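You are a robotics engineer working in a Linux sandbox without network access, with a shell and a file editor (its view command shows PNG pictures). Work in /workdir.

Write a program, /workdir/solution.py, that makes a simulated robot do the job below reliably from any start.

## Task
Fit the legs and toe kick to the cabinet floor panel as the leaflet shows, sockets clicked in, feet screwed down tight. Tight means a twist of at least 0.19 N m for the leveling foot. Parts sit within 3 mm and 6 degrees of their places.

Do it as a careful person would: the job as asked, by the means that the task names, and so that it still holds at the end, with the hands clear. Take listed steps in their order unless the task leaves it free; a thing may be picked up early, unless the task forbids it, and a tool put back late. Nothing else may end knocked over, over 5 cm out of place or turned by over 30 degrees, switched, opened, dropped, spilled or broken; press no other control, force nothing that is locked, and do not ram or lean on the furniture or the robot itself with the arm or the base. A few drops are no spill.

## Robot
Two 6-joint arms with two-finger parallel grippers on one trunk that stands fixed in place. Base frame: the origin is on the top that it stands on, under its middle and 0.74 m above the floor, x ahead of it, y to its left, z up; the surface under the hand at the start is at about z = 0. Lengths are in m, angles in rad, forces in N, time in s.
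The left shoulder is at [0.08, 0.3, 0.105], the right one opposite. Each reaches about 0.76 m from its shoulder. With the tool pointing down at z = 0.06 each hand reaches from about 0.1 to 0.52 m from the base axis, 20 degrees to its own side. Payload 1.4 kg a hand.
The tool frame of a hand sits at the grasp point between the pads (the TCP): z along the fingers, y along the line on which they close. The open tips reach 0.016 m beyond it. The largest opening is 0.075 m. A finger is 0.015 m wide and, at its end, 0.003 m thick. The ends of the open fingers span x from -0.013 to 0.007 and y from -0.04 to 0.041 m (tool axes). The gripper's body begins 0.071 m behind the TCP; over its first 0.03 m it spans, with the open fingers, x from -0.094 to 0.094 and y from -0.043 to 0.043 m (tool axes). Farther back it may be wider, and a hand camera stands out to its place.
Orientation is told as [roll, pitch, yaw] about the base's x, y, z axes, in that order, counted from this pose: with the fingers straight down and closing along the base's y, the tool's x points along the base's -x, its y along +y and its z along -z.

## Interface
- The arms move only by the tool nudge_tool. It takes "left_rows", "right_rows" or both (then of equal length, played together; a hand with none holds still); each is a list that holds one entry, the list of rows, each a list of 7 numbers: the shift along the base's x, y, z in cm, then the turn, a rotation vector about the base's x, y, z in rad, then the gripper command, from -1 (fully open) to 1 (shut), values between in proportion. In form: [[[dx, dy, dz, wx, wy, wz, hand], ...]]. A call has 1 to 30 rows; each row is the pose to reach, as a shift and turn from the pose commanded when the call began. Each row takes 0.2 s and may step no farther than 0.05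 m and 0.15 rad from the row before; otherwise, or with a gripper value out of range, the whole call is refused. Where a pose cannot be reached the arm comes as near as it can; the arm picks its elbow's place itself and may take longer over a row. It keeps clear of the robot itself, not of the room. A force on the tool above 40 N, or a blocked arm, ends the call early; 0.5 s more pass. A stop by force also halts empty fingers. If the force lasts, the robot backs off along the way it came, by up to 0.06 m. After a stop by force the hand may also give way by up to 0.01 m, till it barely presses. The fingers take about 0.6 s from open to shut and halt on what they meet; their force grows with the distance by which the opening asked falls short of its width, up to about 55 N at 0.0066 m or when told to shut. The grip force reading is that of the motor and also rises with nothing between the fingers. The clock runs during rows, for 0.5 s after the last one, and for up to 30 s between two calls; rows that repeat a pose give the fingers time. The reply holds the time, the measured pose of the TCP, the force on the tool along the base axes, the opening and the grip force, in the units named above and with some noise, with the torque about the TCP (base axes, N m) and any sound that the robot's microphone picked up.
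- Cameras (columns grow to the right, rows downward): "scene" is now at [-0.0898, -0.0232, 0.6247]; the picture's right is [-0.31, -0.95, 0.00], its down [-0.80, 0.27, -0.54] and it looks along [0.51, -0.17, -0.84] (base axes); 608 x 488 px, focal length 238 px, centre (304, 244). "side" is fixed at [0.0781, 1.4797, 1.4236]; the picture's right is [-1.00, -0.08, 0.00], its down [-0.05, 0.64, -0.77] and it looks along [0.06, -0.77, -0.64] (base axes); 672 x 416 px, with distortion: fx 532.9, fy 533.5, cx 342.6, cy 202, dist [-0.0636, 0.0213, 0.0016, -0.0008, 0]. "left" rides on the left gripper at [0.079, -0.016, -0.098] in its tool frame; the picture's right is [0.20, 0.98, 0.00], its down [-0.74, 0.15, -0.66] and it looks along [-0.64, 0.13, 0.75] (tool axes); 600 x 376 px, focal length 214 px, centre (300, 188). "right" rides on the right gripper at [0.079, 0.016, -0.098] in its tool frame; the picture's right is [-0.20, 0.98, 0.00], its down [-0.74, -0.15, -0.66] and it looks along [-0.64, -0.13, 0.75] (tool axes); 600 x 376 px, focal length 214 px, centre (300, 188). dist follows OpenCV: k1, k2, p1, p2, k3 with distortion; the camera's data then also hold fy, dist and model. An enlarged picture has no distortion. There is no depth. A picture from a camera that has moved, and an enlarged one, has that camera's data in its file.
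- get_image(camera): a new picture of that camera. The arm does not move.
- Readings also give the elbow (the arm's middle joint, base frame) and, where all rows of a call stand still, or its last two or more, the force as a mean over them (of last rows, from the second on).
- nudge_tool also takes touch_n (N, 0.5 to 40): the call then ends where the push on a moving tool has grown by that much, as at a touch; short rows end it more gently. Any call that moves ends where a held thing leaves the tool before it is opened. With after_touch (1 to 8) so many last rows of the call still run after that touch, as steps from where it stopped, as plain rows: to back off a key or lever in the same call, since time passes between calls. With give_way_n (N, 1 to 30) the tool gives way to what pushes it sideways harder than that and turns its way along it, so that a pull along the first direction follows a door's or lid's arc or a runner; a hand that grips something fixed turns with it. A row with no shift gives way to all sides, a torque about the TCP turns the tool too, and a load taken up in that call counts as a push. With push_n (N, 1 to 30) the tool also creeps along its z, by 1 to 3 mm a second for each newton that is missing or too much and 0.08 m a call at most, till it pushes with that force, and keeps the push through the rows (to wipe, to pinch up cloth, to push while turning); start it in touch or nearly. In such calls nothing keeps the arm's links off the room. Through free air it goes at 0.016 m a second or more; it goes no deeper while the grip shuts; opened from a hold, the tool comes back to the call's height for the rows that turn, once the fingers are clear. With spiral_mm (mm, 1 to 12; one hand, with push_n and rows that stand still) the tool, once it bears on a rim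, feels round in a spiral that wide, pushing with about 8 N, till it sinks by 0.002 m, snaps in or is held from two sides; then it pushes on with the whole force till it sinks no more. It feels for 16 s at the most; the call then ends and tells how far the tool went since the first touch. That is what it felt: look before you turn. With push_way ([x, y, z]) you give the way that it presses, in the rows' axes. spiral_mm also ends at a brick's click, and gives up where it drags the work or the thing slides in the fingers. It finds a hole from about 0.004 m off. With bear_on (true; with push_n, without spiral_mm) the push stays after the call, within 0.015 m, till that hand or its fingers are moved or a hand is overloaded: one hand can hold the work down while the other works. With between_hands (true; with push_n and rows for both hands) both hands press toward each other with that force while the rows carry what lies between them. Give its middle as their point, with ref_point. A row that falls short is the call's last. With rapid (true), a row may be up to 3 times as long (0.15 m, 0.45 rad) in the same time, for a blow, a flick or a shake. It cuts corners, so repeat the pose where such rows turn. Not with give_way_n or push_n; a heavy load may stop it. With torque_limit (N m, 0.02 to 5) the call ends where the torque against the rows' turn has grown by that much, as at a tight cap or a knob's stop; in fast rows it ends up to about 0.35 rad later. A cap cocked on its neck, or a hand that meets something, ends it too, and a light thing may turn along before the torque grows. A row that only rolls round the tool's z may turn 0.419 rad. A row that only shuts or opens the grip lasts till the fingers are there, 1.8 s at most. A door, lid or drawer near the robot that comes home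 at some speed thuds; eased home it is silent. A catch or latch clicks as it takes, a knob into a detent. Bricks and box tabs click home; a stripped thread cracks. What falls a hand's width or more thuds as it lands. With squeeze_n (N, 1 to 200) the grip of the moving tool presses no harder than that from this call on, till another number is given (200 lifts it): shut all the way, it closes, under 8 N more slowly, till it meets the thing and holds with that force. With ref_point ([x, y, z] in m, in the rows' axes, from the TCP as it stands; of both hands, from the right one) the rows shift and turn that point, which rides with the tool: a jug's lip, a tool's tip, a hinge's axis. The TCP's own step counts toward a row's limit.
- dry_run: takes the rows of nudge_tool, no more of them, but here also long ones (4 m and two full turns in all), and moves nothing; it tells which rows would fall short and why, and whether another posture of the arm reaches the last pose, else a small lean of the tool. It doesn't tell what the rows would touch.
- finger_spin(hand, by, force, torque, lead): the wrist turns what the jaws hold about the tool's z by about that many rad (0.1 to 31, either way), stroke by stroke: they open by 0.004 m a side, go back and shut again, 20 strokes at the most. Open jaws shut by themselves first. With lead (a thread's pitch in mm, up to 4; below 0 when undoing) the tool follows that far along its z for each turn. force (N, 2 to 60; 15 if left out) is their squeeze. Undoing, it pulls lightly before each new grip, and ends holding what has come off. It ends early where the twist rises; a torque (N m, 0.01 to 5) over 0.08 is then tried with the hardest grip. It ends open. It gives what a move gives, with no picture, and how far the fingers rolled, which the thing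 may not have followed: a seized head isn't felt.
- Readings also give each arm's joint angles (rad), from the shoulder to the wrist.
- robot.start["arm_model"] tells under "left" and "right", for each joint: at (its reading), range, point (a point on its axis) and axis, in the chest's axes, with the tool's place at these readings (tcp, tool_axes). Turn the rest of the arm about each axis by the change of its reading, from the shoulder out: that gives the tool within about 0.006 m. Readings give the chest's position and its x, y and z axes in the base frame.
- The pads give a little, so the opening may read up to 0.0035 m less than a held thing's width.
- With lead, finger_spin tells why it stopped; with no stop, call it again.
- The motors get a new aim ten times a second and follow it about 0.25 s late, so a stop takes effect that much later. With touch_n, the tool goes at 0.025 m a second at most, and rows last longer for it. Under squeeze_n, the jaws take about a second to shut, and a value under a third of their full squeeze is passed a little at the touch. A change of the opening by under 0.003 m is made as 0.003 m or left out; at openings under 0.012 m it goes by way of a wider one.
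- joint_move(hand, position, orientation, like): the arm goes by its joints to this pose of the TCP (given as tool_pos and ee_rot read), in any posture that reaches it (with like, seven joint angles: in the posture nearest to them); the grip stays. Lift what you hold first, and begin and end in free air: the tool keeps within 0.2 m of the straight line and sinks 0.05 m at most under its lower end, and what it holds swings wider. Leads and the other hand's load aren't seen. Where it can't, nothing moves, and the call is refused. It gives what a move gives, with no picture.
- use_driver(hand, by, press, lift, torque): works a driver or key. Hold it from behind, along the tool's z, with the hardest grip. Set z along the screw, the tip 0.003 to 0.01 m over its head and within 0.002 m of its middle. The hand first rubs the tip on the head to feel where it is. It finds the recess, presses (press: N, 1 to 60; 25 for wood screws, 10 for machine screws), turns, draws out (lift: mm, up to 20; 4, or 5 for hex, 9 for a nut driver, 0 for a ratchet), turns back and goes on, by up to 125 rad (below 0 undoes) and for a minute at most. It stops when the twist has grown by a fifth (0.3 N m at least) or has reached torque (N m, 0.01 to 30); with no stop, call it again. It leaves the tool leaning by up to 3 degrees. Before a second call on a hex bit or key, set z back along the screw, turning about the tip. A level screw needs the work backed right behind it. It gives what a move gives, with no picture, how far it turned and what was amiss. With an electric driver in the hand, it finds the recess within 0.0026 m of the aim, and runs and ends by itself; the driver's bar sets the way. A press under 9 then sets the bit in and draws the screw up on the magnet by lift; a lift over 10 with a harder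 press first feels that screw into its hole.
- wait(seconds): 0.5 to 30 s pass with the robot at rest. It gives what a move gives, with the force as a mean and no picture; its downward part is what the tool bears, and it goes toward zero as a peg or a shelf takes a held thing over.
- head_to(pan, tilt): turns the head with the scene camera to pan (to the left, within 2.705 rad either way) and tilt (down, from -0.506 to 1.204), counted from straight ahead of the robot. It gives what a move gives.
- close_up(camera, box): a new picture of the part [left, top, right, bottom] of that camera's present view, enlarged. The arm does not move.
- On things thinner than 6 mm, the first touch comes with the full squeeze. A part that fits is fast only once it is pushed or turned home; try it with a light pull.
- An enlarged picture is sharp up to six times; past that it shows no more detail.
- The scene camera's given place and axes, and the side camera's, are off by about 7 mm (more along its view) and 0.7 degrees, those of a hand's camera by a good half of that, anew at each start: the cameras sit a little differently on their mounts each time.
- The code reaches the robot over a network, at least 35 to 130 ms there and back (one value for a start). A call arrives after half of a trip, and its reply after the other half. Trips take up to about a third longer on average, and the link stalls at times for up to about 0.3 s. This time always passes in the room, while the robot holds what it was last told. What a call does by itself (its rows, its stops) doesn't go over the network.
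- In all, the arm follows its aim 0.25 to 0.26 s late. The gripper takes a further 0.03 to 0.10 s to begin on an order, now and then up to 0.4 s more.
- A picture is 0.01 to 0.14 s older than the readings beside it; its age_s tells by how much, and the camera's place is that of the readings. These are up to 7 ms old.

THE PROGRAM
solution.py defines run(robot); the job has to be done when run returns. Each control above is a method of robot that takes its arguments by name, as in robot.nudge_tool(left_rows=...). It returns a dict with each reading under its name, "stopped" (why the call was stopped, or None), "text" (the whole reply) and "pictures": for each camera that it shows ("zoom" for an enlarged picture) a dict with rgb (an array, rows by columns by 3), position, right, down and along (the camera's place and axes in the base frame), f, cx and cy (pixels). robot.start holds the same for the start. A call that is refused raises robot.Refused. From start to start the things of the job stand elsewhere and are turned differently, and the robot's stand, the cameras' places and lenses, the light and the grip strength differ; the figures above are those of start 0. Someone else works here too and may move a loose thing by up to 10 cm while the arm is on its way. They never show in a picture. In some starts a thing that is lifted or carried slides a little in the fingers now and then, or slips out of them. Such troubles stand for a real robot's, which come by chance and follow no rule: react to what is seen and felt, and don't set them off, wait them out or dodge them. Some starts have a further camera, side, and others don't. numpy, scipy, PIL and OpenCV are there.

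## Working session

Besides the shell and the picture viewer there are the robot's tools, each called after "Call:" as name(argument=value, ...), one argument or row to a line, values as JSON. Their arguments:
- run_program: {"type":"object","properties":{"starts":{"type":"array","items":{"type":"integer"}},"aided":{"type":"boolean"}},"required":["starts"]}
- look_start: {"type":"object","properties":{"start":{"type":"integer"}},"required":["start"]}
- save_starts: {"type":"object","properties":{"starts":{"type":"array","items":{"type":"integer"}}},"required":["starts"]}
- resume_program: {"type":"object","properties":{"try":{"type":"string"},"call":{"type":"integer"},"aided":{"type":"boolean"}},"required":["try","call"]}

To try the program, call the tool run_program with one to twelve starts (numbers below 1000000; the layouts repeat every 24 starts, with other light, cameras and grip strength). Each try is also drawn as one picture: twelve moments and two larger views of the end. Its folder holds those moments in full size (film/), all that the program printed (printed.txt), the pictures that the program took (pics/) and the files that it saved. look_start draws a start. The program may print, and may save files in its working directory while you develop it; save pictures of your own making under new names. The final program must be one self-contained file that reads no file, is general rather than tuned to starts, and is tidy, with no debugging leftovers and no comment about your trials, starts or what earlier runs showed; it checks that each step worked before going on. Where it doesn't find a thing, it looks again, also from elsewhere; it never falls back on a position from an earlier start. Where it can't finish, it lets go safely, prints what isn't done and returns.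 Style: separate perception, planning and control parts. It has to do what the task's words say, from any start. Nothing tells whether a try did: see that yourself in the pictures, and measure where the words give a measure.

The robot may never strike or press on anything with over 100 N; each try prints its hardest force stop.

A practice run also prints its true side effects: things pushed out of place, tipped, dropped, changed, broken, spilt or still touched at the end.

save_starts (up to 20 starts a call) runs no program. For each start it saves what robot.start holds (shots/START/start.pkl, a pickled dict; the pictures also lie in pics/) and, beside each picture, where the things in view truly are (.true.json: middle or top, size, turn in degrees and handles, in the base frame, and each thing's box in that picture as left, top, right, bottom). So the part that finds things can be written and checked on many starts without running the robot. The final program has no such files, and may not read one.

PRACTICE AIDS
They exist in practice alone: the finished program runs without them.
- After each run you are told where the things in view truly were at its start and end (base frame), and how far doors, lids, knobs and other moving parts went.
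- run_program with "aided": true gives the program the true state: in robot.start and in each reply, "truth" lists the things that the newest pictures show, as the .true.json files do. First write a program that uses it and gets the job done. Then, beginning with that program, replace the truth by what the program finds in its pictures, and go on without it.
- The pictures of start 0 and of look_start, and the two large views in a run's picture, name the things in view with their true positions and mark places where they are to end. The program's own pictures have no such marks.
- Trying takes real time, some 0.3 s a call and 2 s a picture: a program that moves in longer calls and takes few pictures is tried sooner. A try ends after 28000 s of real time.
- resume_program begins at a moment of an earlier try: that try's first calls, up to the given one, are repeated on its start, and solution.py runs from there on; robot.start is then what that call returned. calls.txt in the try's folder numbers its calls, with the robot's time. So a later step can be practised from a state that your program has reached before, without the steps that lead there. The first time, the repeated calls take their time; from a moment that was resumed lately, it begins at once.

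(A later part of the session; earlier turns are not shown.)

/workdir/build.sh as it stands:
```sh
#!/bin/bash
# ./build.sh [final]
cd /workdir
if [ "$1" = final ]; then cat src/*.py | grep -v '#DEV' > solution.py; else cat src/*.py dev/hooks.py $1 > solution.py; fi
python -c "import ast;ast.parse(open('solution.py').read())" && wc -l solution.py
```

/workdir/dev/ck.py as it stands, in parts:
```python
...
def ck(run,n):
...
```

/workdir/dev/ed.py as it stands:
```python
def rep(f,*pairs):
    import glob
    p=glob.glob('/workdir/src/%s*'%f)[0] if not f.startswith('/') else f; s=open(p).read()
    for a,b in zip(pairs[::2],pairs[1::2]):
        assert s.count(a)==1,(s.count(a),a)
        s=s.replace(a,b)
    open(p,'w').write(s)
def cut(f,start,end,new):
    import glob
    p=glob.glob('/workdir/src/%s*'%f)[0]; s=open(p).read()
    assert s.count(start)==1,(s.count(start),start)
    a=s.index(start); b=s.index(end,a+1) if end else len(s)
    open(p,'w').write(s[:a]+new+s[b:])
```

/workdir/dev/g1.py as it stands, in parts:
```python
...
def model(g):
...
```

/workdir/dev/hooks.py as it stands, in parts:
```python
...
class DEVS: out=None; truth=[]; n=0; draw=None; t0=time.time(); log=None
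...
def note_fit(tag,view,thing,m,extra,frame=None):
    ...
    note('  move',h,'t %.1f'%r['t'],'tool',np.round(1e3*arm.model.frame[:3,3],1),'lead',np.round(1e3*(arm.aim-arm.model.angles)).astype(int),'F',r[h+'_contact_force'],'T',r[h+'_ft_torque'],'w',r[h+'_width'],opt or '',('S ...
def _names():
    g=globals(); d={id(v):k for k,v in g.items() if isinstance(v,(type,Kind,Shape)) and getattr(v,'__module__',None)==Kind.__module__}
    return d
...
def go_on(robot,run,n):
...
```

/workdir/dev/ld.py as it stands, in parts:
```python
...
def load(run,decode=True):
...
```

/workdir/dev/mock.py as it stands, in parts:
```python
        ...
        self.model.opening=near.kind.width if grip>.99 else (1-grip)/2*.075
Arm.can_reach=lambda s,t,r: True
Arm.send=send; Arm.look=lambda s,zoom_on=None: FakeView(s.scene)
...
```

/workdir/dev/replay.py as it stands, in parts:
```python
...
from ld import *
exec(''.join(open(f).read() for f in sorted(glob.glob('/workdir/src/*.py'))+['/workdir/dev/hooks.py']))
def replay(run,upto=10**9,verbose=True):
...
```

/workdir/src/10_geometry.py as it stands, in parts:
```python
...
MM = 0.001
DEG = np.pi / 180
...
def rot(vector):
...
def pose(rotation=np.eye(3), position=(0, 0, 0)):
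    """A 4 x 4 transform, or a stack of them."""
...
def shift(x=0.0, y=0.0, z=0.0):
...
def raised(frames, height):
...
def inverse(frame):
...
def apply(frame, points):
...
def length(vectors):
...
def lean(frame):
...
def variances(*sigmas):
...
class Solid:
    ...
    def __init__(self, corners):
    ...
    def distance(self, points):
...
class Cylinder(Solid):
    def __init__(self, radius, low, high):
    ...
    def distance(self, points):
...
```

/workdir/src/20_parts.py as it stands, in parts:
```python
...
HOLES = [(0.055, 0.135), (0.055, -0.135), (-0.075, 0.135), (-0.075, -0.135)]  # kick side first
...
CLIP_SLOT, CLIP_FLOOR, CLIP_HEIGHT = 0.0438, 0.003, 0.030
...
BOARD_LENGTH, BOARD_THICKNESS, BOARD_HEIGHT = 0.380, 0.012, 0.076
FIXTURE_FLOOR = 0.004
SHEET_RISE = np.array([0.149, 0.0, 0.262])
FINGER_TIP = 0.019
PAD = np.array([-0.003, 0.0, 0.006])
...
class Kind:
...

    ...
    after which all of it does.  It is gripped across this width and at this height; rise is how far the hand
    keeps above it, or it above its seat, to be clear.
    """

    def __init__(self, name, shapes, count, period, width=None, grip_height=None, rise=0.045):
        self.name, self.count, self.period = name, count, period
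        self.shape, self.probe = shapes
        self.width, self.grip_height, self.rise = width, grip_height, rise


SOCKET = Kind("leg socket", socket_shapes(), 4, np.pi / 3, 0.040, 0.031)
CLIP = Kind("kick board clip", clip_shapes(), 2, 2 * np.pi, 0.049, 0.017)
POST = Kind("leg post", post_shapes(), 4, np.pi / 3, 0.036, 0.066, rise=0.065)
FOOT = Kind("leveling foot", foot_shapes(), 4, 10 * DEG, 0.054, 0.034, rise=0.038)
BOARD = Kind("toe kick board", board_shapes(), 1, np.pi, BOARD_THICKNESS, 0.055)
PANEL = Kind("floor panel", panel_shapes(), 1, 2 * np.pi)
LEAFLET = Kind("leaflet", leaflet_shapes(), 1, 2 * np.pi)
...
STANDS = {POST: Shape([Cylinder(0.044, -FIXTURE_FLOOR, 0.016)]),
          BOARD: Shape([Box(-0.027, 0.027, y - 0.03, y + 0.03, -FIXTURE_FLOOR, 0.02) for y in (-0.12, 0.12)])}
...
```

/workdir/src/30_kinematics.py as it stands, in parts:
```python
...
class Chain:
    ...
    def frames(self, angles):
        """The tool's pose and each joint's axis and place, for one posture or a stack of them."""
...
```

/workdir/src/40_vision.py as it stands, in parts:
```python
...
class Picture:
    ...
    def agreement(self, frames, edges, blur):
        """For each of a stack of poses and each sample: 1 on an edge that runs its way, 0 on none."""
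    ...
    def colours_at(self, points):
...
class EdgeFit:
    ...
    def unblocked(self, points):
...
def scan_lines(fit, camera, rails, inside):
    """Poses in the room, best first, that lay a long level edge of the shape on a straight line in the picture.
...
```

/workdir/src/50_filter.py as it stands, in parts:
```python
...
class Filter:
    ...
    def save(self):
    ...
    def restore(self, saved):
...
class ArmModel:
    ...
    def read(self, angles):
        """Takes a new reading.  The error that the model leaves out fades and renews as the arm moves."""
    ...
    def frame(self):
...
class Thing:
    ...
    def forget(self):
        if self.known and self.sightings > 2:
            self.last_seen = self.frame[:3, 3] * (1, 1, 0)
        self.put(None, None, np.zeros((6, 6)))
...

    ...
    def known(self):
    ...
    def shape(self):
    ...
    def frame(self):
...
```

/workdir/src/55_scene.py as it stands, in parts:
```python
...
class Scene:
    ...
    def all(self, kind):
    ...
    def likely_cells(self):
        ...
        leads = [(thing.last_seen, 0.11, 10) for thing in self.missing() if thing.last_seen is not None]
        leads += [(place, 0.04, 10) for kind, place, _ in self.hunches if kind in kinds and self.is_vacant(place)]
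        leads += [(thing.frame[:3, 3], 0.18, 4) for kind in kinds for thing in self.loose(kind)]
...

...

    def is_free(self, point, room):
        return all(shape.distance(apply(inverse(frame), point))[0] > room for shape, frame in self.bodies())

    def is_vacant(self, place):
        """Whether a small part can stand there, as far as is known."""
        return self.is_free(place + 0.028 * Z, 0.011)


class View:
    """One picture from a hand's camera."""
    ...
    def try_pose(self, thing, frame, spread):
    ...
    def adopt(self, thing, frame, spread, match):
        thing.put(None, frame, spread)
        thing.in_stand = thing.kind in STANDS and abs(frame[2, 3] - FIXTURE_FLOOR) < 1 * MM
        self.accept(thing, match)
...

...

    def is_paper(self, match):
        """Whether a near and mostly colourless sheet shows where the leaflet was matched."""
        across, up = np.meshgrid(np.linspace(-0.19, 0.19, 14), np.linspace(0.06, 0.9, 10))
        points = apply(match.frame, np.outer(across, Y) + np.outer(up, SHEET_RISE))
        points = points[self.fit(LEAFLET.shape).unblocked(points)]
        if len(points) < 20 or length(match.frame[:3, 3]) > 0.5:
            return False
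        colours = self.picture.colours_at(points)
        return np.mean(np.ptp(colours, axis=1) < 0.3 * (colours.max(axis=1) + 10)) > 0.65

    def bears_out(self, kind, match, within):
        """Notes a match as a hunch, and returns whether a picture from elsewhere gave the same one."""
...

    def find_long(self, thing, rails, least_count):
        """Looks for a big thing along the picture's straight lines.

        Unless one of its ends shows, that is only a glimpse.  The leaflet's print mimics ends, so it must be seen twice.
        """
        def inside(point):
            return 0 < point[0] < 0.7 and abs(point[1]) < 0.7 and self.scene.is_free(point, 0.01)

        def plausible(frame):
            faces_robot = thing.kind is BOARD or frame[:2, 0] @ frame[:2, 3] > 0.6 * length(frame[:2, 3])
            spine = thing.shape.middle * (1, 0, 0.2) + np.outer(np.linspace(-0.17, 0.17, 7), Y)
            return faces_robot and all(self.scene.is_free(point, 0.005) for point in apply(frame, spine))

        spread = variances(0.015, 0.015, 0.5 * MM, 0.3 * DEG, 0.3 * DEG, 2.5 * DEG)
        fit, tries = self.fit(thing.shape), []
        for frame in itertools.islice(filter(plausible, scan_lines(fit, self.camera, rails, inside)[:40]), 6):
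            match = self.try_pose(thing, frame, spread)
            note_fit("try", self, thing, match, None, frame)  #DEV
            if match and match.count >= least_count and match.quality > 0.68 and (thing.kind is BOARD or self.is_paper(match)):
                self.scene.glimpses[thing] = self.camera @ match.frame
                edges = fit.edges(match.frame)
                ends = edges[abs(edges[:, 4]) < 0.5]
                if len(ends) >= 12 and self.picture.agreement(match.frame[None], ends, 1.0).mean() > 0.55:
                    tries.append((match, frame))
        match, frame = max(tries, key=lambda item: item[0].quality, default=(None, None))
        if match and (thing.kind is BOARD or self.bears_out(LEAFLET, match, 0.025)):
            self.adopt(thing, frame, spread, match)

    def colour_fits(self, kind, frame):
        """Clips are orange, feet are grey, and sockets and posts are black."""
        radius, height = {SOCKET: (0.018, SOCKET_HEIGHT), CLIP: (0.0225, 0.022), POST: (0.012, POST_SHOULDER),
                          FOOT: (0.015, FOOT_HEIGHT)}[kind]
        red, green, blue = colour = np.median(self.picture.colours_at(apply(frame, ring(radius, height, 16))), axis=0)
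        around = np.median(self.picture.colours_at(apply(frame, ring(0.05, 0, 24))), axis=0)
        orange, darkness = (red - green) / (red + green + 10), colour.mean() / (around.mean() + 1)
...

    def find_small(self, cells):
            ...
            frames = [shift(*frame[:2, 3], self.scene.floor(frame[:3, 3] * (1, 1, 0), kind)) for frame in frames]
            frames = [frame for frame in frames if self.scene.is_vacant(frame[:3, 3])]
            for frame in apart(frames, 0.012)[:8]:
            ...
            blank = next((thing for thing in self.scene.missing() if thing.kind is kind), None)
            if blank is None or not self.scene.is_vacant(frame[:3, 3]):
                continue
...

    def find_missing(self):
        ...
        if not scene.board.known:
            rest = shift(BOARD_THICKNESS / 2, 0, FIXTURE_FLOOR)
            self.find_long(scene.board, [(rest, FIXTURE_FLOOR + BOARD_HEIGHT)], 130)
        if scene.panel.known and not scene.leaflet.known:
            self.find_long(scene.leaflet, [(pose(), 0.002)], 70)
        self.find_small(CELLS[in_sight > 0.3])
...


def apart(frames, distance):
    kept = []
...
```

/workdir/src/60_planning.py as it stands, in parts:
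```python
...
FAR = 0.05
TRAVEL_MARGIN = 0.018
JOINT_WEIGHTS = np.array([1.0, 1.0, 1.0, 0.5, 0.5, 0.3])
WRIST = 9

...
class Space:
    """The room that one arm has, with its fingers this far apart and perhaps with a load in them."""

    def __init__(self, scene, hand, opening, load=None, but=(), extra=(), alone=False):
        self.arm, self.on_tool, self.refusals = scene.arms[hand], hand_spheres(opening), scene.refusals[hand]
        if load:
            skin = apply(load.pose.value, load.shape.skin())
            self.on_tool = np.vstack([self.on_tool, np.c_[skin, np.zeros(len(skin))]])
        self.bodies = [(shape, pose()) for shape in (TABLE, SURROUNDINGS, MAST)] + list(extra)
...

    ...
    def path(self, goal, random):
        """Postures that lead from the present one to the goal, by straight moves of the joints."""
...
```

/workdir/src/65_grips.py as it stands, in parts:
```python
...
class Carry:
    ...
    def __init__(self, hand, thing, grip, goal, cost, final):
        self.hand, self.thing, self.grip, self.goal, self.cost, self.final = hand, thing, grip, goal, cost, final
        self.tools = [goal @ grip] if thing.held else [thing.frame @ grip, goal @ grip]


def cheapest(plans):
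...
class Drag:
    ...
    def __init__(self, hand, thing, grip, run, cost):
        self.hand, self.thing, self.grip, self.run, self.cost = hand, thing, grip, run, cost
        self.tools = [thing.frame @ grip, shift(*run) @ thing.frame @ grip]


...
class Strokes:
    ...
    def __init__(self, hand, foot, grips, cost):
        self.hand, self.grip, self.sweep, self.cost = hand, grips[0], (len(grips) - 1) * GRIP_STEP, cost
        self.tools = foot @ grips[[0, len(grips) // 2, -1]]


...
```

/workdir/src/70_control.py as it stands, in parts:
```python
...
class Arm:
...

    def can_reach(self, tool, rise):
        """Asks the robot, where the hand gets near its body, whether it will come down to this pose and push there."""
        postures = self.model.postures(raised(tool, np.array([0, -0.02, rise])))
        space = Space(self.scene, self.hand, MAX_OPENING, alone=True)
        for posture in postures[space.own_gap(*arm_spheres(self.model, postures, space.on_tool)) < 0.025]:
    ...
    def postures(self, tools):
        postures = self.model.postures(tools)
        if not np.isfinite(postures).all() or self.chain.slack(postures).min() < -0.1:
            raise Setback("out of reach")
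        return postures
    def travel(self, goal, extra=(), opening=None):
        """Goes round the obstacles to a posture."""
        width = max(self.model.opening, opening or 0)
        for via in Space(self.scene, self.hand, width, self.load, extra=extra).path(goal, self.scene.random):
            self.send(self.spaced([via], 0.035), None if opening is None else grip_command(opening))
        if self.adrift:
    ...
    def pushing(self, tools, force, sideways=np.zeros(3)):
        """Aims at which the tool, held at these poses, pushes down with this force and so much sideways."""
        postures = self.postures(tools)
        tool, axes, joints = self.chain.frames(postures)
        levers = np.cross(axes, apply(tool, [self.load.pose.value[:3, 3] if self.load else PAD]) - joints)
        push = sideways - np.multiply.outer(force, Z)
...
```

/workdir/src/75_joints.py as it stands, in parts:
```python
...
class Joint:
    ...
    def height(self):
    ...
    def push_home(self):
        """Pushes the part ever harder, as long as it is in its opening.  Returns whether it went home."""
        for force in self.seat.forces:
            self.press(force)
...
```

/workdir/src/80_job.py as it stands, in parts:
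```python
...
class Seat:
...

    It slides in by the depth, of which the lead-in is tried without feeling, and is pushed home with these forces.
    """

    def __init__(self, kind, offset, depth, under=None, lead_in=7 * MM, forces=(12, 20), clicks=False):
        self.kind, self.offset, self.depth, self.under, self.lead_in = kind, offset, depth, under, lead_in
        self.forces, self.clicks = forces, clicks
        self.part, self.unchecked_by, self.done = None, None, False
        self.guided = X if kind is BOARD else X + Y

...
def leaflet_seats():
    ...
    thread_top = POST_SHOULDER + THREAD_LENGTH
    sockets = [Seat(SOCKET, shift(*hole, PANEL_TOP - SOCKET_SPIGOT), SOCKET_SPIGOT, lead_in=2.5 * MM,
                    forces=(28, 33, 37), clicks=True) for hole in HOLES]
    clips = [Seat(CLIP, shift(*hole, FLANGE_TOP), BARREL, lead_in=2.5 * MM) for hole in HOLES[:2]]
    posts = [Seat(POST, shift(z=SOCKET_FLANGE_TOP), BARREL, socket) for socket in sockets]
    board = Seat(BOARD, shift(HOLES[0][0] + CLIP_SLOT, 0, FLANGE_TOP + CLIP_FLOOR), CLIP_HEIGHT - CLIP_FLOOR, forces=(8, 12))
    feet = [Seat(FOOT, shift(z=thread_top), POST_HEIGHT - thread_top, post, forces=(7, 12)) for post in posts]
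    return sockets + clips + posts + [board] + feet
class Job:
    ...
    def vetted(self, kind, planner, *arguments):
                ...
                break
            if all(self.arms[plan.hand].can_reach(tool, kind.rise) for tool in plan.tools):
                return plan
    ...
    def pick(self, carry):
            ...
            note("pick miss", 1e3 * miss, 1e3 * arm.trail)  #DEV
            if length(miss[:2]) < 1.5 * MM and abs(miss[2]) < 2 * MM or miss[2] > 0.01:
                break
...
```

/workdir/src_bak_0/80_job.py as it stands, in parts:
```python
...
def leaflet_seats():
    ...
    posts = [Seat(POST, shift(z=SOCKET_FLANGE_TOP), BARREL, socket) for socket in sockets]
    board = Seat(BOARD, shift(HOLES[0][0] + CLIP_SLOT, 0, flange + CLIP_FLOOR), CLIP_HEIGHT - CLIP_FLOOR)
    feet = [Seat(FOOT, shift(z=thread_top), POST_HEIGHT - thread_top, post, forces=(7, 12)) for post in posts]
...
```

```bash
cd /workdir/dev; cat > x.py <<'EOF'
from ed import *
# 1. room for a load that slides
rep('60',
"""TRAVEL_MARGIN = 0.018
""","""TRAVEL_MARGIN = 0.018
SLIDE = 0.018  # how far a load may slide down in the fingers unnoticed
""",
"""    def __init__(self, scene, hand, opening, load=None, but=(), extra=(), alone=False):""",
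"""    def __init__(self, scene, hand, opening, load=None, but=(), extra=(), alone=False, slide=0.0):""",
"""            skin = apply(load.pose.value, load.shape.skin())
""",
"""            skin = load.shape.skin()
            skin = apply(load.pose.value, np.vstack([skin, skin[skin[:, 2] < 0.015] - slide * Z]))
""")
rep('70',
"""        width = max(self.model.opening, opening or 0)
        for via in Space(self.scene, self.hand, width, self.load, extra=extra).path(goal, self.scene.random):
""",
"""        space = Space(self.scene, self.hand, max(self.model.opening, opening or 0), self.load, extra=extra, slide=SLIDE)
        for via in space.path(goal, self.scene.random):
""",
"""    def can_reach(self, tool, rise):
        \"\"\"Asks the robot, where the hand gets near its body, whether it will come down to this pose and push there.\"\"\"
        postures = self.model.postures(raised(tool, np.array([0, -0.02, rise])))
""",
"""    def can_reach(self, tool, rise, force):
        \"\"\"Asks the robot, where the hand gets near its body, whether it will come down to this pose and push there.\"\"\"
        postures = self.pushing(raised(tool, np.array([0, -0.02, rise, 0])), np.array([0, 0, 0, force]))
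""",
"""        postures = self.postures(tools)
        tool, axes, joints = self.chain.frames(postures)
""",
"""        postures = self.model.postures(tools)
        tool, axes, joints = self.chain.frames(postures)
""")
EOF
python x.py; sed -n '/def skin/,/^$/p' ../src/10_geometry.py; grep -n "pushing(" ../src/*.py
```

```text
    def skin(self):
        heights = np.linspace(self.low, self.high, 2 + int((self.high - self.low) / 0.02))
        return np.vstack([ring(self.radius, z, 10) for z in heights])

    def skin(self):
        return np.vstack([self.corners, self.edges(0.015)[:, :3]])

    def skin(self):
        return np.vstack([solid.skin() for solid in self.solids])
../src/70_control.py:36:        postures = self.pushing(raised(tool, np.array([0, -0.02, rise, 0])), np.array([0, 0, 0, force]))
../src/70_control.py:139:    def pushing(self, tools, force, sideways=np.zeros(3)):
../src/75_joints.py:52:        self.arm.send(self.arm.pushing(self.tool(self.height - 1 * MM, offset, self.WAG), force, self.STIR))
../src/75_joints.py:61:            arm.send(arm.pushing(self.tool(self.height - np.array([0, 1, 2, 2]) * MM, self.offset), np.array([3, 5, 5, 5])))
../src/75_joints.py:79:            arm.send(arm.pushing(self.tool(np.zeros(8)), force * np.array([2, 4, 6, 7, 8, 8, 8, 8]) / 8))
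../src/75_joints.py:80:            arm.send(arm.pushing(self.tool(np.zeros(3)), force * np.array([3, 2, 1]) / 4))
../src/75_joints.py:132:        self.arm.send(self.arm.pushing(raised(self.tools(angles), -angles * THREAD_PITCH / (2 * np.pi)), 2.0))
```

```bash
cd /workdir/dev; cat > x.py <<'EOF'
from ed import *
rep('70',
"""        postures = self.model.postures(tools)
        tool, axes, joints = self.chain.frames(postures)
""",
"""        postures = self.postures(tools)
        tool, axes, joints = self.chain.frames(postures)
""",
"""        postures = self.pushing(raised(tool, np.array([0, -0.02, rise, 0])), np.array([0, 0, 0, force]))
""",
"""        postures = self.model.postures(raised(tool, np.array([0, -0.02, rise])))
        postures = np.vstack([postures, self.pushing(tool, 1.1 * force)]) if force else postures
""")
rep('20',
"""    keeps above it, or it above its seat, to be clear.
""","""    keeps above it, or it above its seat, to be clear.  It is pushed home with one of the forces after the other.
""",
"""    def __init__(self, name, shapes, count, period, width=None, grip_height=None, rise=0.045):""",
"""    def __init__(self, name, shapes, count, period, width=None, grip_height=None, rise=0.045, forces=(12, 20)):""",
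"""        self.width, self.grip_height, self.rise = width, grip_height, rise
""","""        self.width, self.grip_height, self.rise, self.forces = width, grip_height, rise, forces
""",
"0.040, 0.031)","0.040, 0.032, forces=(28, 33, 37))",
"0.034, rise=0.038)","0.034, rise=0.038, forces=(7, 12))",
"BOARD_THICKNESS, 0.055)","BOARD_THICKNESS, 0.055, forces=(8, 12))")
rep('75',"self.seat.forces","self.part.kind.forces")
rep('65',
"""        self.tools = [goal @ grip] if thing.held else [thing.frame @ grip, goal @ grip]
""",
"""        self.tools = [goal @ grip] if thing.held else [thing.frame @ grip, goal @ grip]
        self.pushes = [0] * (len(self.tools) - 1) + [thing.kind.forces[0] if final else 0]
""",
"""        self.tools = [thing.frame @ grip, shift(*run) @ thing.frame @ grip]
""",
"""        self.tools, self.pushes = [thing.frame @ grip, shift(*run) @ thing.frame @ grip], [0, 0]
""",
"""        self.tools = foot @ grips[[0, len(grips) // 2, -1]]
""",
"""        self.tools, self.pushes = foot @ grips[[0, len(grips) // 2, -1]], [0, 0, 0]
""")
rep('80',
"""    It slides in by the depth, of which the lead-in is tried without feeling, and is pushed home with these forces.
""","""    It slides in by the depth, of which the lead-in is tried without feeling.
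""",
"lead_in=7 * MM, forces=(12, 20), clicks=False):","lead_in=7 * MM, clicks=False):",
"""        self.forces, self.clicks = forces, clicks
        self.part, self.unchecked_by, self.done = None, None, False
""",
"""        self.clicks, self.part, self.unchecked_by, self.done = clicks, None, None, False
""",
"""SOCKET_SPIGOT, lead_in=2.5 * MM,
                    forces=(28, 33, 37), clicks=True) for hole in HOLES]""",
"""SOCKET_SPIGOT, lead_in=2.5 * MM, clicks=True)
               for hole in HOLES]""",
"CLIP_HEIGHT - CLIP_FLOOR, forces=(8, 12))","CLIP_HEIGHT - CLIP_FLOOR)",
"post, forces=(7, 12))","post)",
"""            if all(self.arms[plan.hand].can_reach(tool, kind.rise) for tool in plan.tools):""",
"""            if all(self.arms[plan.hand].can_reach(tool, kind.rise, push) for tool, push in zip(plan.tools, plan.pushes)):""",
"""length(miss[:2]) < 1.5 * MM and abs(miss[2]) < 2 * MM or""","""length(miss[:2]) < 2 * MM and abs(miss[2]) < 2.2 * MM or""")
rep('55',
"""    def is_free(self, point, room):
        return all(shape.distance(apply(inverse(frame), point))[0] > room for shape, frame in self.bodies())

    def is_vacant(self, place):
        \"\"\"Whether a small part can stand there, as far as is known.\"\"\"
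        return self.is_free(place + 0.028 * Z, 0.011)
""",
"""    def is_free(self, point, room, kind):
        \"\"\"Whether there is this much room round a point, but for the stands that this kind of part may be in.\"\"\"
        bodies = [(shape, frame) for shape, frame in self.bodies() if shape is not STANDS.get(kind)]
        return all(shape.distance(apply(inverse(frame), point))[0] > room for shape, frame in bodies)

    def is_vacant(self, place, kind):
        \"\"\"Whether a small part can stand there, as far as is known.\"\"\"
        return self.is_free(place + 0.028 * Z, 0.011, kind)
""",
"kind in kinds and self.is_vacant(place)]","kind in kinds and self.is_vacant(place, kind)]",
"self.scene.is_free(point, 0.01)","self.scene.is_free(point, 0.01, thing.kind)",
"self.scene.is_free(point, 0.005)","self.scene.is_free(point, 0.005, thing.kind)",
"if self.scene.is_vacant(frame[:3, 3])]","if self.scene.is_vacant(frame[:3, 3], kind)]",
"            if blank is None or not self.scene.is_vacant(frame[:3, 3]):","            if blank is None or not self.scene.is_vacant((self.camera @ match.frame)[:3, 3], kind):",
"abs(frame[2, 3] - FIXTURE_FLOOR) < 1 * MM","abs(frame[2, 3] - FIXTURE_FLOOR) < 2 * MM")
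rep('/workdir/dev/mock.py',"lambda s,t,r: True","lambda s,t,r,f: True")
EOF
python x.py; cat ../src/40_vision.py | sed -n 1,190p
```

```text
# ======================================================================================
# Perception: edge models in single pictures.  Poses here are in the camera's frame.
# ======================================================================================

class Picture:
    def __init__(self, rgb, focal, centre):
        self.rgb, self.focal, self.centre = rgb, focal, np.asarray(centre, float)
        self.size = np.array(rgb.shape[1::-1])
        self.smooth = cv2.GaussianBlur(rgb.astype(np.float32), (0, 0), 0.8)
        self.light = cv2.GaussianBlur(self.smooth.mean(axis=2), (0, 0), 3) + 20
        self.noise, self.fields = None, {}
        self.fields[0] = self.thin_edges()

    @classmethod
    def of(cls, data):
        return cls(data["rgb"], data["f"], (data["cx"] - 0.5, data["cy"] - 0.5))

    def thin_edges(self):
        """Per pixel: the doubled-angle direction of the edge there, with a length that saturates at 1."""
        dx, dy = (cv2.Sobel(self.smooth, cv2.CV_32F, *order, scale=0.125) for order in ((1, 0), (0, 1)))
        xx, yy, xy = (dx * dx).mean(axis=2), (dy * dy).mean(axis=2), (dx * dy).mean(axis=2)
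        slope, doubled = np.sqrt(xx + yy), np.arctan2(2 * xy, xx - yy)
        contrast = slope / self.light
        self.noise = max(0.008, 2.2 * np.percentile(contrast, 35))
        across = np.dstack([np.cos(doubled / 2), np.sin(doubled / 2)])
        grid = np.dstack(np.meshgrid(*map(np.arange, self.size)))
        crest = (slope >= self.sample(slope, grid + across)) & (slope > self.sample(slope, grid - across))
        weight = crest * contrast ** 4 / (contrast ** 4 + self.noise ** 4)
        return np.dstack([weight * np.cos(doubled), weight * np.sin(doubled)]).astype(np.float32)

    def field(self, blur):
        if blur not in self.fields:
            self.fields[blur] = cv2.GaussianBlur(self.fields[0], (0, 0), blur) * np.float32(2.5 * blur)
        return self.fields[blur]

    @staticmethod
    def sample(image, pixels, border=cv2.BORDER_REPLICATE):
        pixels = np.clip(pixels, -1e3, 1e4).astype(np.float32)
        return cv2.remap(image, pixels[..., 0], pixels[..., 1], cv2.INTER_LINEAR, borderMode=border)

    def pixels(self, points):
        return points[..., :2] / np.maximum(points[..., 2:], 1e-3) * self.focal + self.centre

    def rays(self, pixels):
        return np.c_[(np.asarray(pixels, float) - self.centre) / self.focal, np.ones(len(pixels))]

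    def shows(self, points, border=4):
        pixels = self.pixels(points)
        return (points[..., 2] > 0.03) & np.all((pixels > border) & (pixels < self.size - 1 - border), axis=-1)

    def trace(self, frames, edges):
        """Where edge samples fall in the picture, and their directions there."""
        points = apply(frames, edges[:, :3])
        tangents = edges[:, 3:] @ np.swapaxes(frames[..., :3, :3], -1, -2)
        along = tangents[..., :2] * points[..., 2:] - points[..., :2] * tangents[..., 2:]
        return points, self.pixels(points), along / (length(along)[..., None] + 1e-12)

    def agreement(self, frames, edges, blur):
        """For each of a stack of poses and each sample: 1 on an edge that runs its way, 0 on none."""
        _, pixels, along = self.trace(frames, edges)
        field = self.sample(self.field(blur), pixels, cv2.BORDER_CONSTANT)
        a, b = along[..., 0], along[..., 1]
        return np.clip(field[..., 0] * (b * b - a * a) - field[..., 1] * 2 * a * b, -0.5, 1.0)

    def crossings(self, pixels, along, reach):
        """Signed distances to the edges that cross each sample's normal; infinite where there is none."""
        normals = np.c_[along[:, 1], -along[:, 0]]
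        steps = np.arange(-reach - 2, reach + 3)
        line = pixels[:, None] + steps[:, None] * normals[:, None]
        profile = np.mean([self.sample(self.smooth, line + k * along[:, None]) for k in range(-2, 3)], axis=0)
        slope = np.sqrt(np.mean((profile[:, 2:] - profile[:, :-2]) ** 2, axis=2)) / 2
        before, here, after = slope[:, :-2], slope[:, 1:-1], slope[:, 2:]
        least = np.maximum(0.7 * self.noise * self.sample(self.light, pixels[:, None]), 0.25 * here.max(axis=1)[:, None])
        offsets = steps[2:-2] + 0.5 * (before - after) / np.minimum(before - 2 * here + after, -1e-9)
        return normals, np.where((here >= before) & (here > after) & (here > least), offsets, np.inf)

    def blue_only(self):
        red, green, blue = np.moveaxis(self.smooth, 2, 0)
        blueness = np.clip(((blue - red) / (blue + red + 20) - 0.08) / 0.12, 0, 1) * (blue > green)
        closed = cv2.morphologyEx(blueness.astype(np.float32), cv2.MORPH_CLOSE, np.ones((7, 7)))
        return Picture(np.dstack([200 * closed] * 3).astype(np.uint8), self.focal, self.centre)

    def colours_at(self, points):
        return self.sample(self.smooth, self.pixels(points)[None])[0]

    def orange_at(self, points):
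        red, green, _ = self.colours_at(points).T
        return (red - green) / (red + green + 10)

    def straight_lines(self, shortest):
        crests = (length(self.fields[0]) > 0.6).astype(np.uint8)
        lines = cv2.HoughLinesP(crests, 1, 0.5 * DEG, shortest // 2, minLineLength=shortest, maxLineGap=3)
        lines = np.zeros((0, 2, 2)) if lines is None else lines.reshape(-1, 2, 2).astype(float)
        return lines[np.argsort(-length(lines[:, 0] - lines[:, 1]))]


class Match:
    """A fitted pose, the information that the picture gives about it, and how well the edges agree."""

    def __init__(self, frame, information, pull, quality, count, surprise):
        self.frame, self.information, self.pull = frame, information, pull
        self.quality, self.count, self.surprise = quality, count, surprise

    @property
    def merit(self):
        return self.quality - 0.002 * self.surprise


class EdgeFit:
    """Fits one shape to one picture.  Blockers are (shape, pose, margin) of what may stand in front of it."""

    def __init__(self, picture, shape, blockers=()):
        self.picture, self.shape, self.blockers = picture, shape, blockers

    def unblocked(self, points):
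        seen = self.picture.shows(points)
        for shape, frame, margin in self.blockers:
            if not seen.any():
                break
            middle = apply(frame, shape.middle)[0]
            if length(np.cross(points[seen], middle) / length(points[seen])[:, None]).min() < shape.radius + margin:
                back = inverse(frame)
                seen[seen] = ~shape.hides(back[:3, 3], apply(back, points[seen]), margin)
        return seen

    def edges(self, frame, most=260):
        edges = self.shape.edges_from(inverse(frame)[:3, 3])
        edges = edges[self.unblocked(apply(frame, edges[:, :3]))]
        return edges[np.linspace(0, len(edges) - 1, min(most, len(edges))).astype(int)]

    def quality(self, frame, blur=1.0):
        edges = self.edges(frame)
        return (self.picture.agreement(frame[None], edges, blur).mean(), len(edges)) if len(edges) else (0.0, 0)

    def gradients(self, frame, points, normals):
        """How far each sample moves along its normal, in pixels, per unit step of the pose."""
        sideways = np.c_[normals, -(normals * points[:, :2]).sum(axis=1) / points[:, 2]]
        sideways *= self.picture.focal / points[:, 2:]
        return np.c_[sideways, np.cross(points - frame[:3, 3], sideways)]

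    def search(self, guess, spread, keep=4):
        """Promising poses within the prior, by sampling it ever more finely."""
        edges = self.edges(guess, 120)
        points, _, along = self.picture.trace(guess, edges)
        gradients = self.gradients(guess, points, np.c_[along[:, 1], -along[:, 0]])
        blur = np.sqrt(np.mean(np.sum(gradients @ spread * gradients, axis=1)))
        if blur < 1.0:
            return [guess]
        random, root, width = np.random.default_rng(0), np.linalg.cholesky(spread), 1.2
        parents, count = np.zeros((1, 6)), int(np.clip(150 * blur, 400, 2500))
        while True:
            draws = parents[np.arange(count) % len(parents)]
            draws[len(parents):] += width * random.normal(size=(count - len(parents), 6))
            level = float(np.clip(np.round(0.3 * blur * width), 1, 8))
            scores = self.picture.agreement(nudged(guess, draws @ root.T), edges, level).mean(axis=1)
            parents = draws[np.argsort(0.002 * np.sum(draws ** 2, axis=1) - scores)[:count // 16]]
            width *= 0.55
            if blur * width < 0.6:
                break
        chosen = []
        for step in parents @ root.T:
            if len(chosen) < keep and all(np.abs(gradients @ (step - other)).mean() > 1.5 for other in chosen):
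                chosen.append(step)
        return [nudged(guess, step) for step in chosen]

    def refine(self, frame, guess, spread):
        prior = np.linalg.inv(spread)
        for reach in (5, 3, 2):
            edges = self.edges(frame)
            if len(edges) < 12:
                return None
            points, pixels, along = self.picture.trace(frame, edges)
            normals, offsets = self.picture.crossings(pixels, along, reach)
            gradients = self.gradients(frame, points, normals)
            noise = (0.4 ** 2 + (0.15 * MM * self.picture.focal / points[:, 2]) ** 2) * max(1.0, len(edges) / 40)
            away, step = difference(frame, guess), np.zeros(6)
            for _ in range(4):
                errors = offsets - (gradients @ step)[:, None]
                errors = errors[np.arange(len(edges)), np.abs(errors).argmin(axis=1)]
                weights = 1 / (1 + (errors / (0.45 * reach)) ** 2) ** 2 / noise
                errors = np.where(np.isfinite(errors), errors, 0)
                information, pull = (gradients.T * weights) @ gradients, gradients.T @ (weights * errors)
                change = np.linalg.solve(information + prior, pull - prior @ (away + step))
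                step += change
            frame = nudged(frame, step)
        away = difference(frame, guess)
        return Match(frame, information, pull - information @ change, *self.quality(frame), away @ prior @ away)
```

```bash
cd /workdir/dev; cat > x.py <<'EOF'
from ed import *
rep('20',"""FIXTURE_FLOOR = 0.004
""","""FIXTURE_FLOOR = 0.004
BOARD_PLAY = 15 * DEG  # how far the board can tip in its stands
""")
rep('50',"""        if self.known and self.sightings > 2:
""","""        if self.known and (self.sightings > 2 or self.kind is BOARD):
""")
cut('55',"    def is_paper(self, match):","    def bears_out",'''    def is_paper(self, match):
        """Whether a mostly colourless sheet shows where the leaflet was matched."""
        across, up = np.meshgrid(np.linspace(-0.19, 0.19, 14), np.linspace(0.06, 0.9, 10))
        points = apply(match.frame, np.outer(across, Y) + np.outer(up, SHEET_RISE))
        points = points[self.fit(LEAFLET.shape).unblocked(points)]
        if len(points) < 20:
            return False
        colours = self.picture.colours_at(points)
        return np.mean(np.ptp(colours, axis=1) < 0.3 * (colours.max(axis=1) + 10)) > 0.65

''')
cut('55',"    def find_long(self","    def colour_fits",'''    def find_long(self, thing, rails, least_count):
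        """Looks for a big thing along the picture's straight lines.

        Unless one of its ends shows, that is only a glimpse.  Other edges may mimic it, so it must be seen twice.
        """
        def inside(point):
            return 0 < point[0] < 0.7 and abs(point[1]) < 0.7 and self.scene.is_free(point, 0.01, thing.kind)

        def plausible(frame):
            faces_robot = thing.kind is BOARD or frame[:2, 0] @ frame[:2, 3] > 0.6 * length(frame[:2, 3])
            spine = thing.shape.middle * (1, 0, 0.2) + np.outer(np.linspace(-0.17, 0.17, 7), Y)
            return faces_robot and all(self.scene.is_free(point, 0.005, thing.kind) for point in apply(frame, spine))

        def convinces(match):
            good = match and match.count >= least_count and match.quality > 0.68 and length(match.frame[:3, 3]) < 0.5
            return good and (thing.kind is BOARD or self.is_paper(match))

        fit, tries = self.fit(thing.shape), []
        for frame in itertools.islice(filter(plausible, scan_lines(fit, self.camera, rails, inside)[:40]), 6):
            spread = variances(0.015, 0.015, 0.5 * MM, 0.3 * DEG, 0.3 * DEG, 2.5 * DEG)
            spread[3:, 3:] += np.outer(frame[:3, 1], frame[:3, 1]) * (0.1 * lean(frame)) ** 2
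            match = self.try_pose(thing, frame, spread)
            note_fit("try", self, thing, match, None, frame)  #DEV
            if convinces(match):
                self.scene.glimpses[thing] = self.camera @ match.frame
                edges = fit.edges(match.frame)
                ends = edges[abs(edges[:, 4]) < 0.5]
                if len(ends) >= 12 and self.picture.agreement(match.frame[None], ends, 1.0).mean() > 0.55:
                    tries.append((match, frame, spread))
        match, frame, spread = max(tries, key=lambda item: item[0].quality, default=(None, None, None))
        if match and self.bears_out(thing.kind, match, 0.025):
            self.adopt(thing, frame, spread, match)

''')
rep('55',"""            rest = shift(BOARD_THICKNESS / 2, 0, FIXTURE_FLOOR)
            self.find_long(scene.board, [(rest, FIXTURE_FLOOR + BOARD_HEIGHT)], 130)
""","""            tilts = [0.0] if scene.board.last_seen is None else [0.0, BOARD_PLAY, -BOARD_PLAY]
            self.find_long(scene.board, [board_rail(tilt) for tilt in tilts], 130)
""",
"""def apart(frames""",'''def board_rail(tilt):
    """The board in its stands, tipped so far and with an upper edge over the y axis; and that edge's height."""
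    rest = pose(rot(tilt * Y), (FIXTURE_FLOOR + abs(np.sin(tilt)) * BOARD_THICKNESS / 2) * Z)
    edge = apply(rest, BOARD_HEIGHT * Z - BOARD_THICKNESS / 2 * X)[0]
    return shift(-edge[0]) @ rest, edge[2]


def apart(frames''')
EOF
python x.py; cat > t5.py <<'EOF'
from ck import *
import sys
def go(run,n0,n1,lost):
    L=load(run,False); job=ck(run,n0); DEVS.out=open('/tmp/o.txt','w'); sc=job.scene; sc.glimpses={}; saved=sc.estimate.save(); out=[]
    for e in L[:n1]:
        if e[3].get('truth'): DEVS.truth=[t for t in e[3]['truth'] if 'toe' in t['name']] or DEVS.truth
        if e[1]!='get_image' or e[0]<=n0: continue
        hand=e[2]['camera']; data=dict(e[3]['pictures'][hand]); data['rgb']=cv2.imdecode(data['rgb'],1)
        sc.estimate.restore(saved); sc.board.forget(); v=View(sc,hand,data); sc.hunches=[]; sc.glimpses={}; t=time.time()
        v.find_long(sc.board,[board_rail(t) for t in ([0,BOARD_PLAY,-BOARD_PLAY] if lost else [0])],130)
        if sc.hunches: out.append('%d:%s'%(e[0],np.round(1e3*sc.hunches[0][1]).astype(int).tolist()))
        else: out.append('g' if sc.glimpses else '.')
    print(run,' '.join(out),'%.1fs'%(time.time()-t),flush=True)
if __name__=='__main__':
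    go('037_start67',408,560,True); go('037_start51',414,540,True)
EOF
python t5.py
```

```text
037_start67 410:[358, 77, 5] . . . 421:[356, 76, 6] . . 430:[354, 73, 5] . 436:[360, 72, 5] 438:[357, 74, 6] . . . 448:[358, 72, 6] 450:[362, 76, 5] g . . . g . . 471:[361, 76, 5] 473:[356, 75, 5] 476:[364, 74, 6] . 482:[388, 50, 4] 484:[359, 78, 7] 487:[356, 75, 7] 490:[357, 72, 6] . . g . . . 508:[354, 71, 5] . 514:[357, 73, 6] . . . . . 528:[357, 73, 5] . 533:[359, 75, 6] . . 540:[357, 73, 5] . . 547:[355, 73, 6] . 553:[355, 74, 5] . 0.8s
037_start51 . . . . . . . . . . . . . . . . . . . . . . . . . . . . . . . . . . . . . . . . . . . . . . . . . . . 1.3s
```

```bash
cd /workdir/dev; cat > x.py <<'EOF'
from ed import *
rep('/workdir/dev/hooks.py',"""def _names():
""","""POST_STAND,BOARD_STAND=STANDS[POST],STANDS[BOARD]
def _names():
""")
rep('/workdir/dev/t5.py',"sc.glimpses={}; saved","sc.glimpses={}; sc.empty_stands=[(STANDS[BOARD if len(s.solids)==2 else POST],f) for s,f in sc.empty_stands]; saved")
EOF
python x.py; cat > x.py <<'EOF'
from t5 import *
import re
go('037_start51',414,540,True)
for d in sorted(glob.glob('/workdir/runs/037_start*')):
    txt=open(d+'/out.txt').read()
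    n0=int(re.findall(r'\[(\d+) \d+s\] calibrated \[True',txt)[0]); n1=int(re.findall(r'\[(\d+) \d+s\] CARRY',txt)[0])
    go(d.split('/')[-1],n0,n1,False)
EOF
python x.py
```

```text
037_start51 . 419:[374, 79, 4] . g g . 430:[367, 83, 3] 433:[366, 80, 4] 435:[373, 82, 4] 438:[370, 85, 4] . . . 448:[368, 82, 3] . g . 457:[368, 79, 5] . g 465:[390, 94, 6] 467:[368, 81, 5] 469:[371, 80, 5] 471:[366, 80, 5] . . 479:[368, 81, 4] . . . . 492:[368, 83, 3] . . . g 506:[368, 81, 3] . 511:[373, 79, 4] g g 517:[367, 79, 4] . . . . . 533:[369, 80, 5] . 537:[369, 93, 5] 539:[367, 80, 4] 1.3s
037_start51 36:[371, 81, 4] 38:[372, 82, 2] 41:[370, 83, 2] 43:[371, 83, 2] . . . . . 0.4s
037_start52 36:[365, 77, 4] . . . . 48:[370, 81, 3] 0.4s
037_start53 22:[358, 82, 4] . . 29:[360, 78, 4] . . . . 43:[357, 78, 1] g 48:[360, 80, 2] 51:[359, 79, 2] . 0.5s
037_start54 g . 41:[379, 87, 2] . . . . 0.4s
037_start55 22:[360, 81, 5] . . . . . 0.2s
037_start58 g . g . . . 1.0s
037_start60 36:[355, 80, 4] 39:[356, 79, 2] . . . . 52:[357, 83, 3] 0.6s
037_start61 23:[309, 33, 2] . 28:[311, 31, -1] . . . g . . . 0.8s
037_start62 g g . . . . 0.5s
037_start65 22:[354, 85, 4] . . . . . . . 41:[355, 79, 3] 44:[358, 87, 3] . . 51:[355, 82, 4] . 0.4s
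037_start66 23:[308, 32, 4] . . . . . . . 43:[310, 31, 3] . . 0.5s
037_start67 22:[355, 77, 3] . . . . . . . . . . . 0.4s
```

```bash
cd /workdir; grep -E "FOUND toe" runs/03[67]_start*/out.txt | cut -c10-120 | awk '{print $1,$8,$12,$14,$15,$16}' | tr '\n' ';'; echo; grep -E "toe kick board q" runs/037_start58/out.txt runs/037_start62/out.txt | awk -F'[][ ]' '$2<60' | cut -c14-150 | awk '$9>0.6' | head -30
```

```text
start24/out.txt:[70 0.78 2.2 0.38 [365 88;start25/out.txt:[103 0.81 3.4 0.36 [365 82;start26/out.txt:[92 0.76 0.9 0.37 [311 34;start27/out.txt:[143 0.91 2.5 0.35 [453 79;start27/out.txt:[405 0.87 0.6 0.36 [454 79;start27/out.txt:[407 0.78 1.0 0.51 [452 80;start27/out.txt:[419 0.84 3.7 0.48 [455 79;start27/out.txt:[441 0.85 3.2 0.36 [453 81;start27/out.txt:[445 0.81 1.8 0.33 [454 81;start27/out.txt:[481 0.83 3.1 0.40 [455 81;start27/out.txt:[483 0.81 1.4 0.49 [453 80;start27/out.txt:[501 0.85 1.0 0.44 [454 79;start27/out.txt:[503 0.81 0.5 0.50 [454 79;start30/out.txt:[36 0.82 1.9 0.45 [380 86;start32/out.txt:[26 0.75 4.4 0.37 [351 86;start33/out.txt:[36 0.80 3.4 0.44 [312 32;start35/out.txt:[42 0.90 0.6 0.34 [369 276;start37/out.txt:[23 0.76 0.7 0.42 [314 34;start39/out.txt:[42 0.72 2.2 0.43 [362 85;start40/out.txt:[32 0.80 0.9 0.38 [296 26;start46/out.txt:[36 0.75 1.9 0.38 [351 79;start51/out.txt:[36 0.78 1.8 0.39 [371 82;start51/out.txt:[441 0.70 0.9 0.63 [262 699;start51/out.txt:[531 0.70 0.2 0.70 [589 789;start51/out.txt:[647 0.78 36.1 0.37 [367 80;start52/out.txt:[36 0.79 7.4 0.40 [369 76;start53/out.txt:[22 0.80 1.5 0.43 [358 80;start54/out.txt:[41 0.69 3.0 0.32 [380 83;start55/out.txt:[22 0.77 3.9 0.43 [362 79;start58/out.txt:[22 0.77 2.7 0.42 [339 80;start60/out.txt:[36 0.87 0.1 0.40 [355 80;start61/out.txt:[23 0.78 4.8 0.38 [312 34;start62/out.txt:[26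 0.70 1.8 0.37 [361 81;start65/out.txt:[22 0.78 2.8 0.43 [355 83;start66/out.txt:[23 0.81 2.3 0.38 [309 32;start67/out.txt:[22 0.72 2.5 0.42 [357 76;start67/out.txt:[482 0.89 5.2 0.49 [407 48;start67/out.txt:[553 0.71 8.4 0.37 [354 67;start67/out.txt:[613 0.73 9.4 0.71 [408 599;start67/out.txt:[704 0.78 6.2 0.52 [667 -31;
t58/out.txt:[22 63s]     try toe kick board q 0.77 n 260 s 2.6 d 0.42 [339  80   3] None err [-12.9  -0.9  -0.6] yaw -0.1 tilt 0/0.4
t58/out.txt:[22 64s]     try toe kick board q 0.77 n 260 s 2.7 d 0.42 [339  80   3] None err [-12.9  -0.9  -0.6] yaw -0.0 tilt 0/0.4
t58/out.txt:[22 64s]     try toe kick board q 0.77 n 260 s 3.8 d 0.43 [339  81   3] None err [-13.   -0.7  -0.7] yaw -0.1 tilt 0/0.4
t58/out.txt:[22 64s]     FOUND toe kick board q 0.77 n 260 s 2.7 d 0.42 [339  80   4] True err [-12.8  -1.3  -0.3] yaw -0.1 tilt 0/0.4
t62/out.txt:[24 77s]     try toe kick board q 0.72 n 260 s 3.9 d 0.39 [359  82   2] None err [-5.5  1.8 -2.1] yaw -0.5 tilt 0/0.2
t62/out.txt:[24 77s]     try toe kick board q 0.71 n 260 s 4.3 d 0.39 [359  82   2] None err [-5.5  1.9 -2.1] yaw -0.5 tilt 0/0.2
t62/out.txt:[24 77s]     try toe kick board q 0.71 n 260 s 3.6 d 0.39 [360  82   2] None err [-5.4  1.6 -1.9] yaw -0.5 tilt 0/0.2
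t62/out.txt:[24 78s]     try toe kick board q 0.72 n 260 s 4.2 d 0.39 [359  82   2] None err [-5.6  1.8 -2. ] yaw -0.6 tilt 0/0.1
t62/out.txt:[26 92s]     try toe kick board q 0.70 n 260 s 1.8 d 0.37 [361  81   3] None err [-3.8  1.2 -0.7] yaw -0.7 tilt 0/0.3
t62/out.txt:[26 92s]     try toe kick board q 0.69 n 260 s 1.8 d 0.37 [361  81   3] None err [-3.8  1.3 -0.7] yaw -0.7 tilt 0/0.3
t62/out.txt:[26 93s]     try toe kick board q 0.69 n 260 s 2.9 d 0.37 [361  81   3] None err [-3.8  1.3 -0.7] yaw -0.7 tilt 0/0.3
t62/out.txt:[26 93s]     try toe kick board q 0.53 n 242 s 9.7 d 0.67 [304 466   3] None err [-61.2 386.   -0.6] yaw 78.3 tilt 0/0.1
t62/out.txt:[26 93s]     try toe kick board q 0.57 n 260 s 4.1 d 0.39 [394  82   2] None err [29.5  2.2 -1.7] yaw -0.2 tilt 0/0.4
t62/out.txt:[26 93s]     FOUND toe kick board q 0.70 n 260 s 1.8 d 0.37 [361  81   4] True err [-3.7  1.  -0.3] yaw -0.7 tilt 0/0.3
```

```bash
cd /workdir/dev; cat > x.py <<'EOF'
from ed import *
rep('55',"def find_long(self, thing, rails, least_count):","def find_long(self, thing, rails, least_count, least_quality):",
"Other edges may mimic it, so it must be seen twice.","Other edges may mimic it, so it is mostly seen twice.",
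"""            good = match and match.count >= least_count and match.quality > 0.68 and length(match.frame[:3, 3]) < 0.5
            return good and (thing.kind is BOARD or self.is_paper(match))
""","""            good = match and match.count >= least_count and match.quality > least_quality
            return good and length(match.frame[:3, 3]) < 0.5 and (thing.kind is BOARD or self.is_paper(match))
""",
"""        if match and self.bears_out(thing.kind, match, 0.025):
""","""        clear = match and thing.kind is BOARD and match.quality > 0.75 and length(match.frame[:3, 3]) < 0.45
        if match and self.bears_out(thing.kind, match, 0.025) or clear:
""",
"for tilt in tilts], 130)","for tilt in tilts], 130, 0.62)","[(pose(), 0.002)], 70)","[(pose(), 0.002)], 70, 0.68)")
rep('/workdir/dev/t5.py',",130)",",130,0.62)")
EOF
python x.py; cat > x.py <<'EOF'
from t5 import *
import re
go('037_start51',414,660,True)
for d in sorted(glob.glob('/workdir/runs/03[67]_start*')):
    txt=open(d+'/out.txt').read()
    n0=int(re.findall(r'\[(\d+) \d+s\] calibrated \[True',txt)[0]); n1=int(re.findall(r'\[(\d+) \d+s\] CARRY',txt)[0])
    try: go(d.split('/')[-1],n0,n1,False)
    except Exception as e: print(d,e)
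EOF
python x.py | sed 's/, /,/g'
```

```text
037_start51 . 419:[374,79,4] . g g . 430:[367,83,3] 433:[366,80,4] 435:[373,82,4] 438:[370,85,4] . . 445:[369,82,5] 448:[368,82,3] . g . 457:[368,79,5] . g 465:[390,94,6] 467:[368,81,5] 469:[371,80,5] 471:[366,80,5] . . 479:[368,81,4] . . 487:[367,79,4] . 492:[368,83,3] . . g g 506:[368,81,3] . 511:[373,79,4] g g 517:[367,79,4] . 523:[368,80,4] . . . 533:[369,80,5] . 537:[369,93,5] 539:[367,80,4] g . 547:[371,82,4] . 551:[369,81,5] 554:[373,95,5] . . . g 565:[368,80,5] g . . g . . . . 587:[368,80,5] 589:[367,79,4] 592:[594,-405,6] 595:[369,80,5] g . . 605:[365,79,4] g g . . . 620:[368,80,3] 622:[369,82,4] 625:[368,79,3] . . g . g . g 644:[369,81,4] 647:[367,80,5] 649:[367,79,5] 652:[369,81,5] 656:[376,65,5] g 1.3s
036_start24 g g . . . . . . . 0.4s
036_start25 . 103:[372,83,4] . . . 1.0s
036_start26 92:[311,34,4] . 97:[311,31,2] . . . . . . . 0.8s
036_start27 g 42:[374,82,3] . . . . . g g g . . g . 0.9s
036_start30 36:[381,85,3] . 41:[376,81,3] g . . . 0.1s
036_start32 g . . . 35:[357,86,2] 37:[355,88,2] g 0.8s
036_start33 g . . . g 36:[312,33,2] 0.3s
036_start35 . g 42:[372,274,3] 0.8s
036_start37 23:[313,33,3] . . . . . 38:[313,33,0] g . 46:[312,33,1] 48:[314,32,3] 51:[314,32,3] 54:[313,34,-1] 0.5s
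036_start39 42:[363,87,4] g . . 0.4s
036_start40 g 32:[296,28,3] . . 0.5s
036_start46 36:[352,78,3] 39:[352,79,2] 41:[358,79,1] . . . . . 0.7s
037_start51 36:[371,81,4] 38:[372,82,2] 41:[370,83,2] 43:[371,83,2] . . . . . 0.4s
037_start52 36:[365,77,4] . . . . 48:[370,81,3] 0.4s
037_start53 22:[358,82,4] . g 29:[360,78,4] . . 37:[408,422,-2] . 43:[357,78,1] g 48:[360,80,2] 51:[359,79,2] . 0.6s
037_start54 g g 41:[379,87,2] . . g . 0.4s
037_start55 22:[360,81,5] 25:[369,438,18] . . . . 0.2s
037_start58 g . g g . . 1.1s
037_start60 36:[355,80,4] 39:[356,79,2] . . . . 52:[357,83,3] 0.6s
037_start61 23:[309,33,2] g 28:[311,31,-1] . . . g . . . 0.7s
037_start62 g g . . . . 0.5s
037_start65 22:[354,85,4] . 27:[353,81,2] . g . . . 41:[355,79,3] 44:[358,87,3] g . 51:[355,82,4] . 0.4s
037_start66 23:[308,32,4] 26:[311,34,3] . . . . . . 43:[310,31,3] . . 0.5s
037_start67 22:[355,77,3] . 27:[352,76,4] . . . . . . . . . 0.4s
```

```bash
cd /workdir; cat > dev/r.py <<'EOF'
def run(robot): go_on(robot,'037_start67',402)
EOF
./build.sh dev/r.py; cd dev; timeout 500 python mock.py q 4 9 19 2>&1 | tail -5; grep -n "^402 \|^ *402" ../runs/037_start67/calls.txt | head
```

```text
2461 solution.py
4 [] 15 {'rows': 1417, 'calls': 209, 'hand_overs': 1, 'slow': 8.1, 'sweeps': [130, 140, 140, 100]} 24s
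9 [] 15 {'rows': 1335, 'calls': 209, 'hand_overs': 1, 'slow': 2.7, 'sweeps': [140, 150, 140, 70]} 20s
19 [] 15 {'rows': 1428, 'calls': 209, 'hand_overs': 1, 'slow': 6.2, 'sweeps': [130, 140, 140, 110]} 21s
402:402 680.9 s get_image
```

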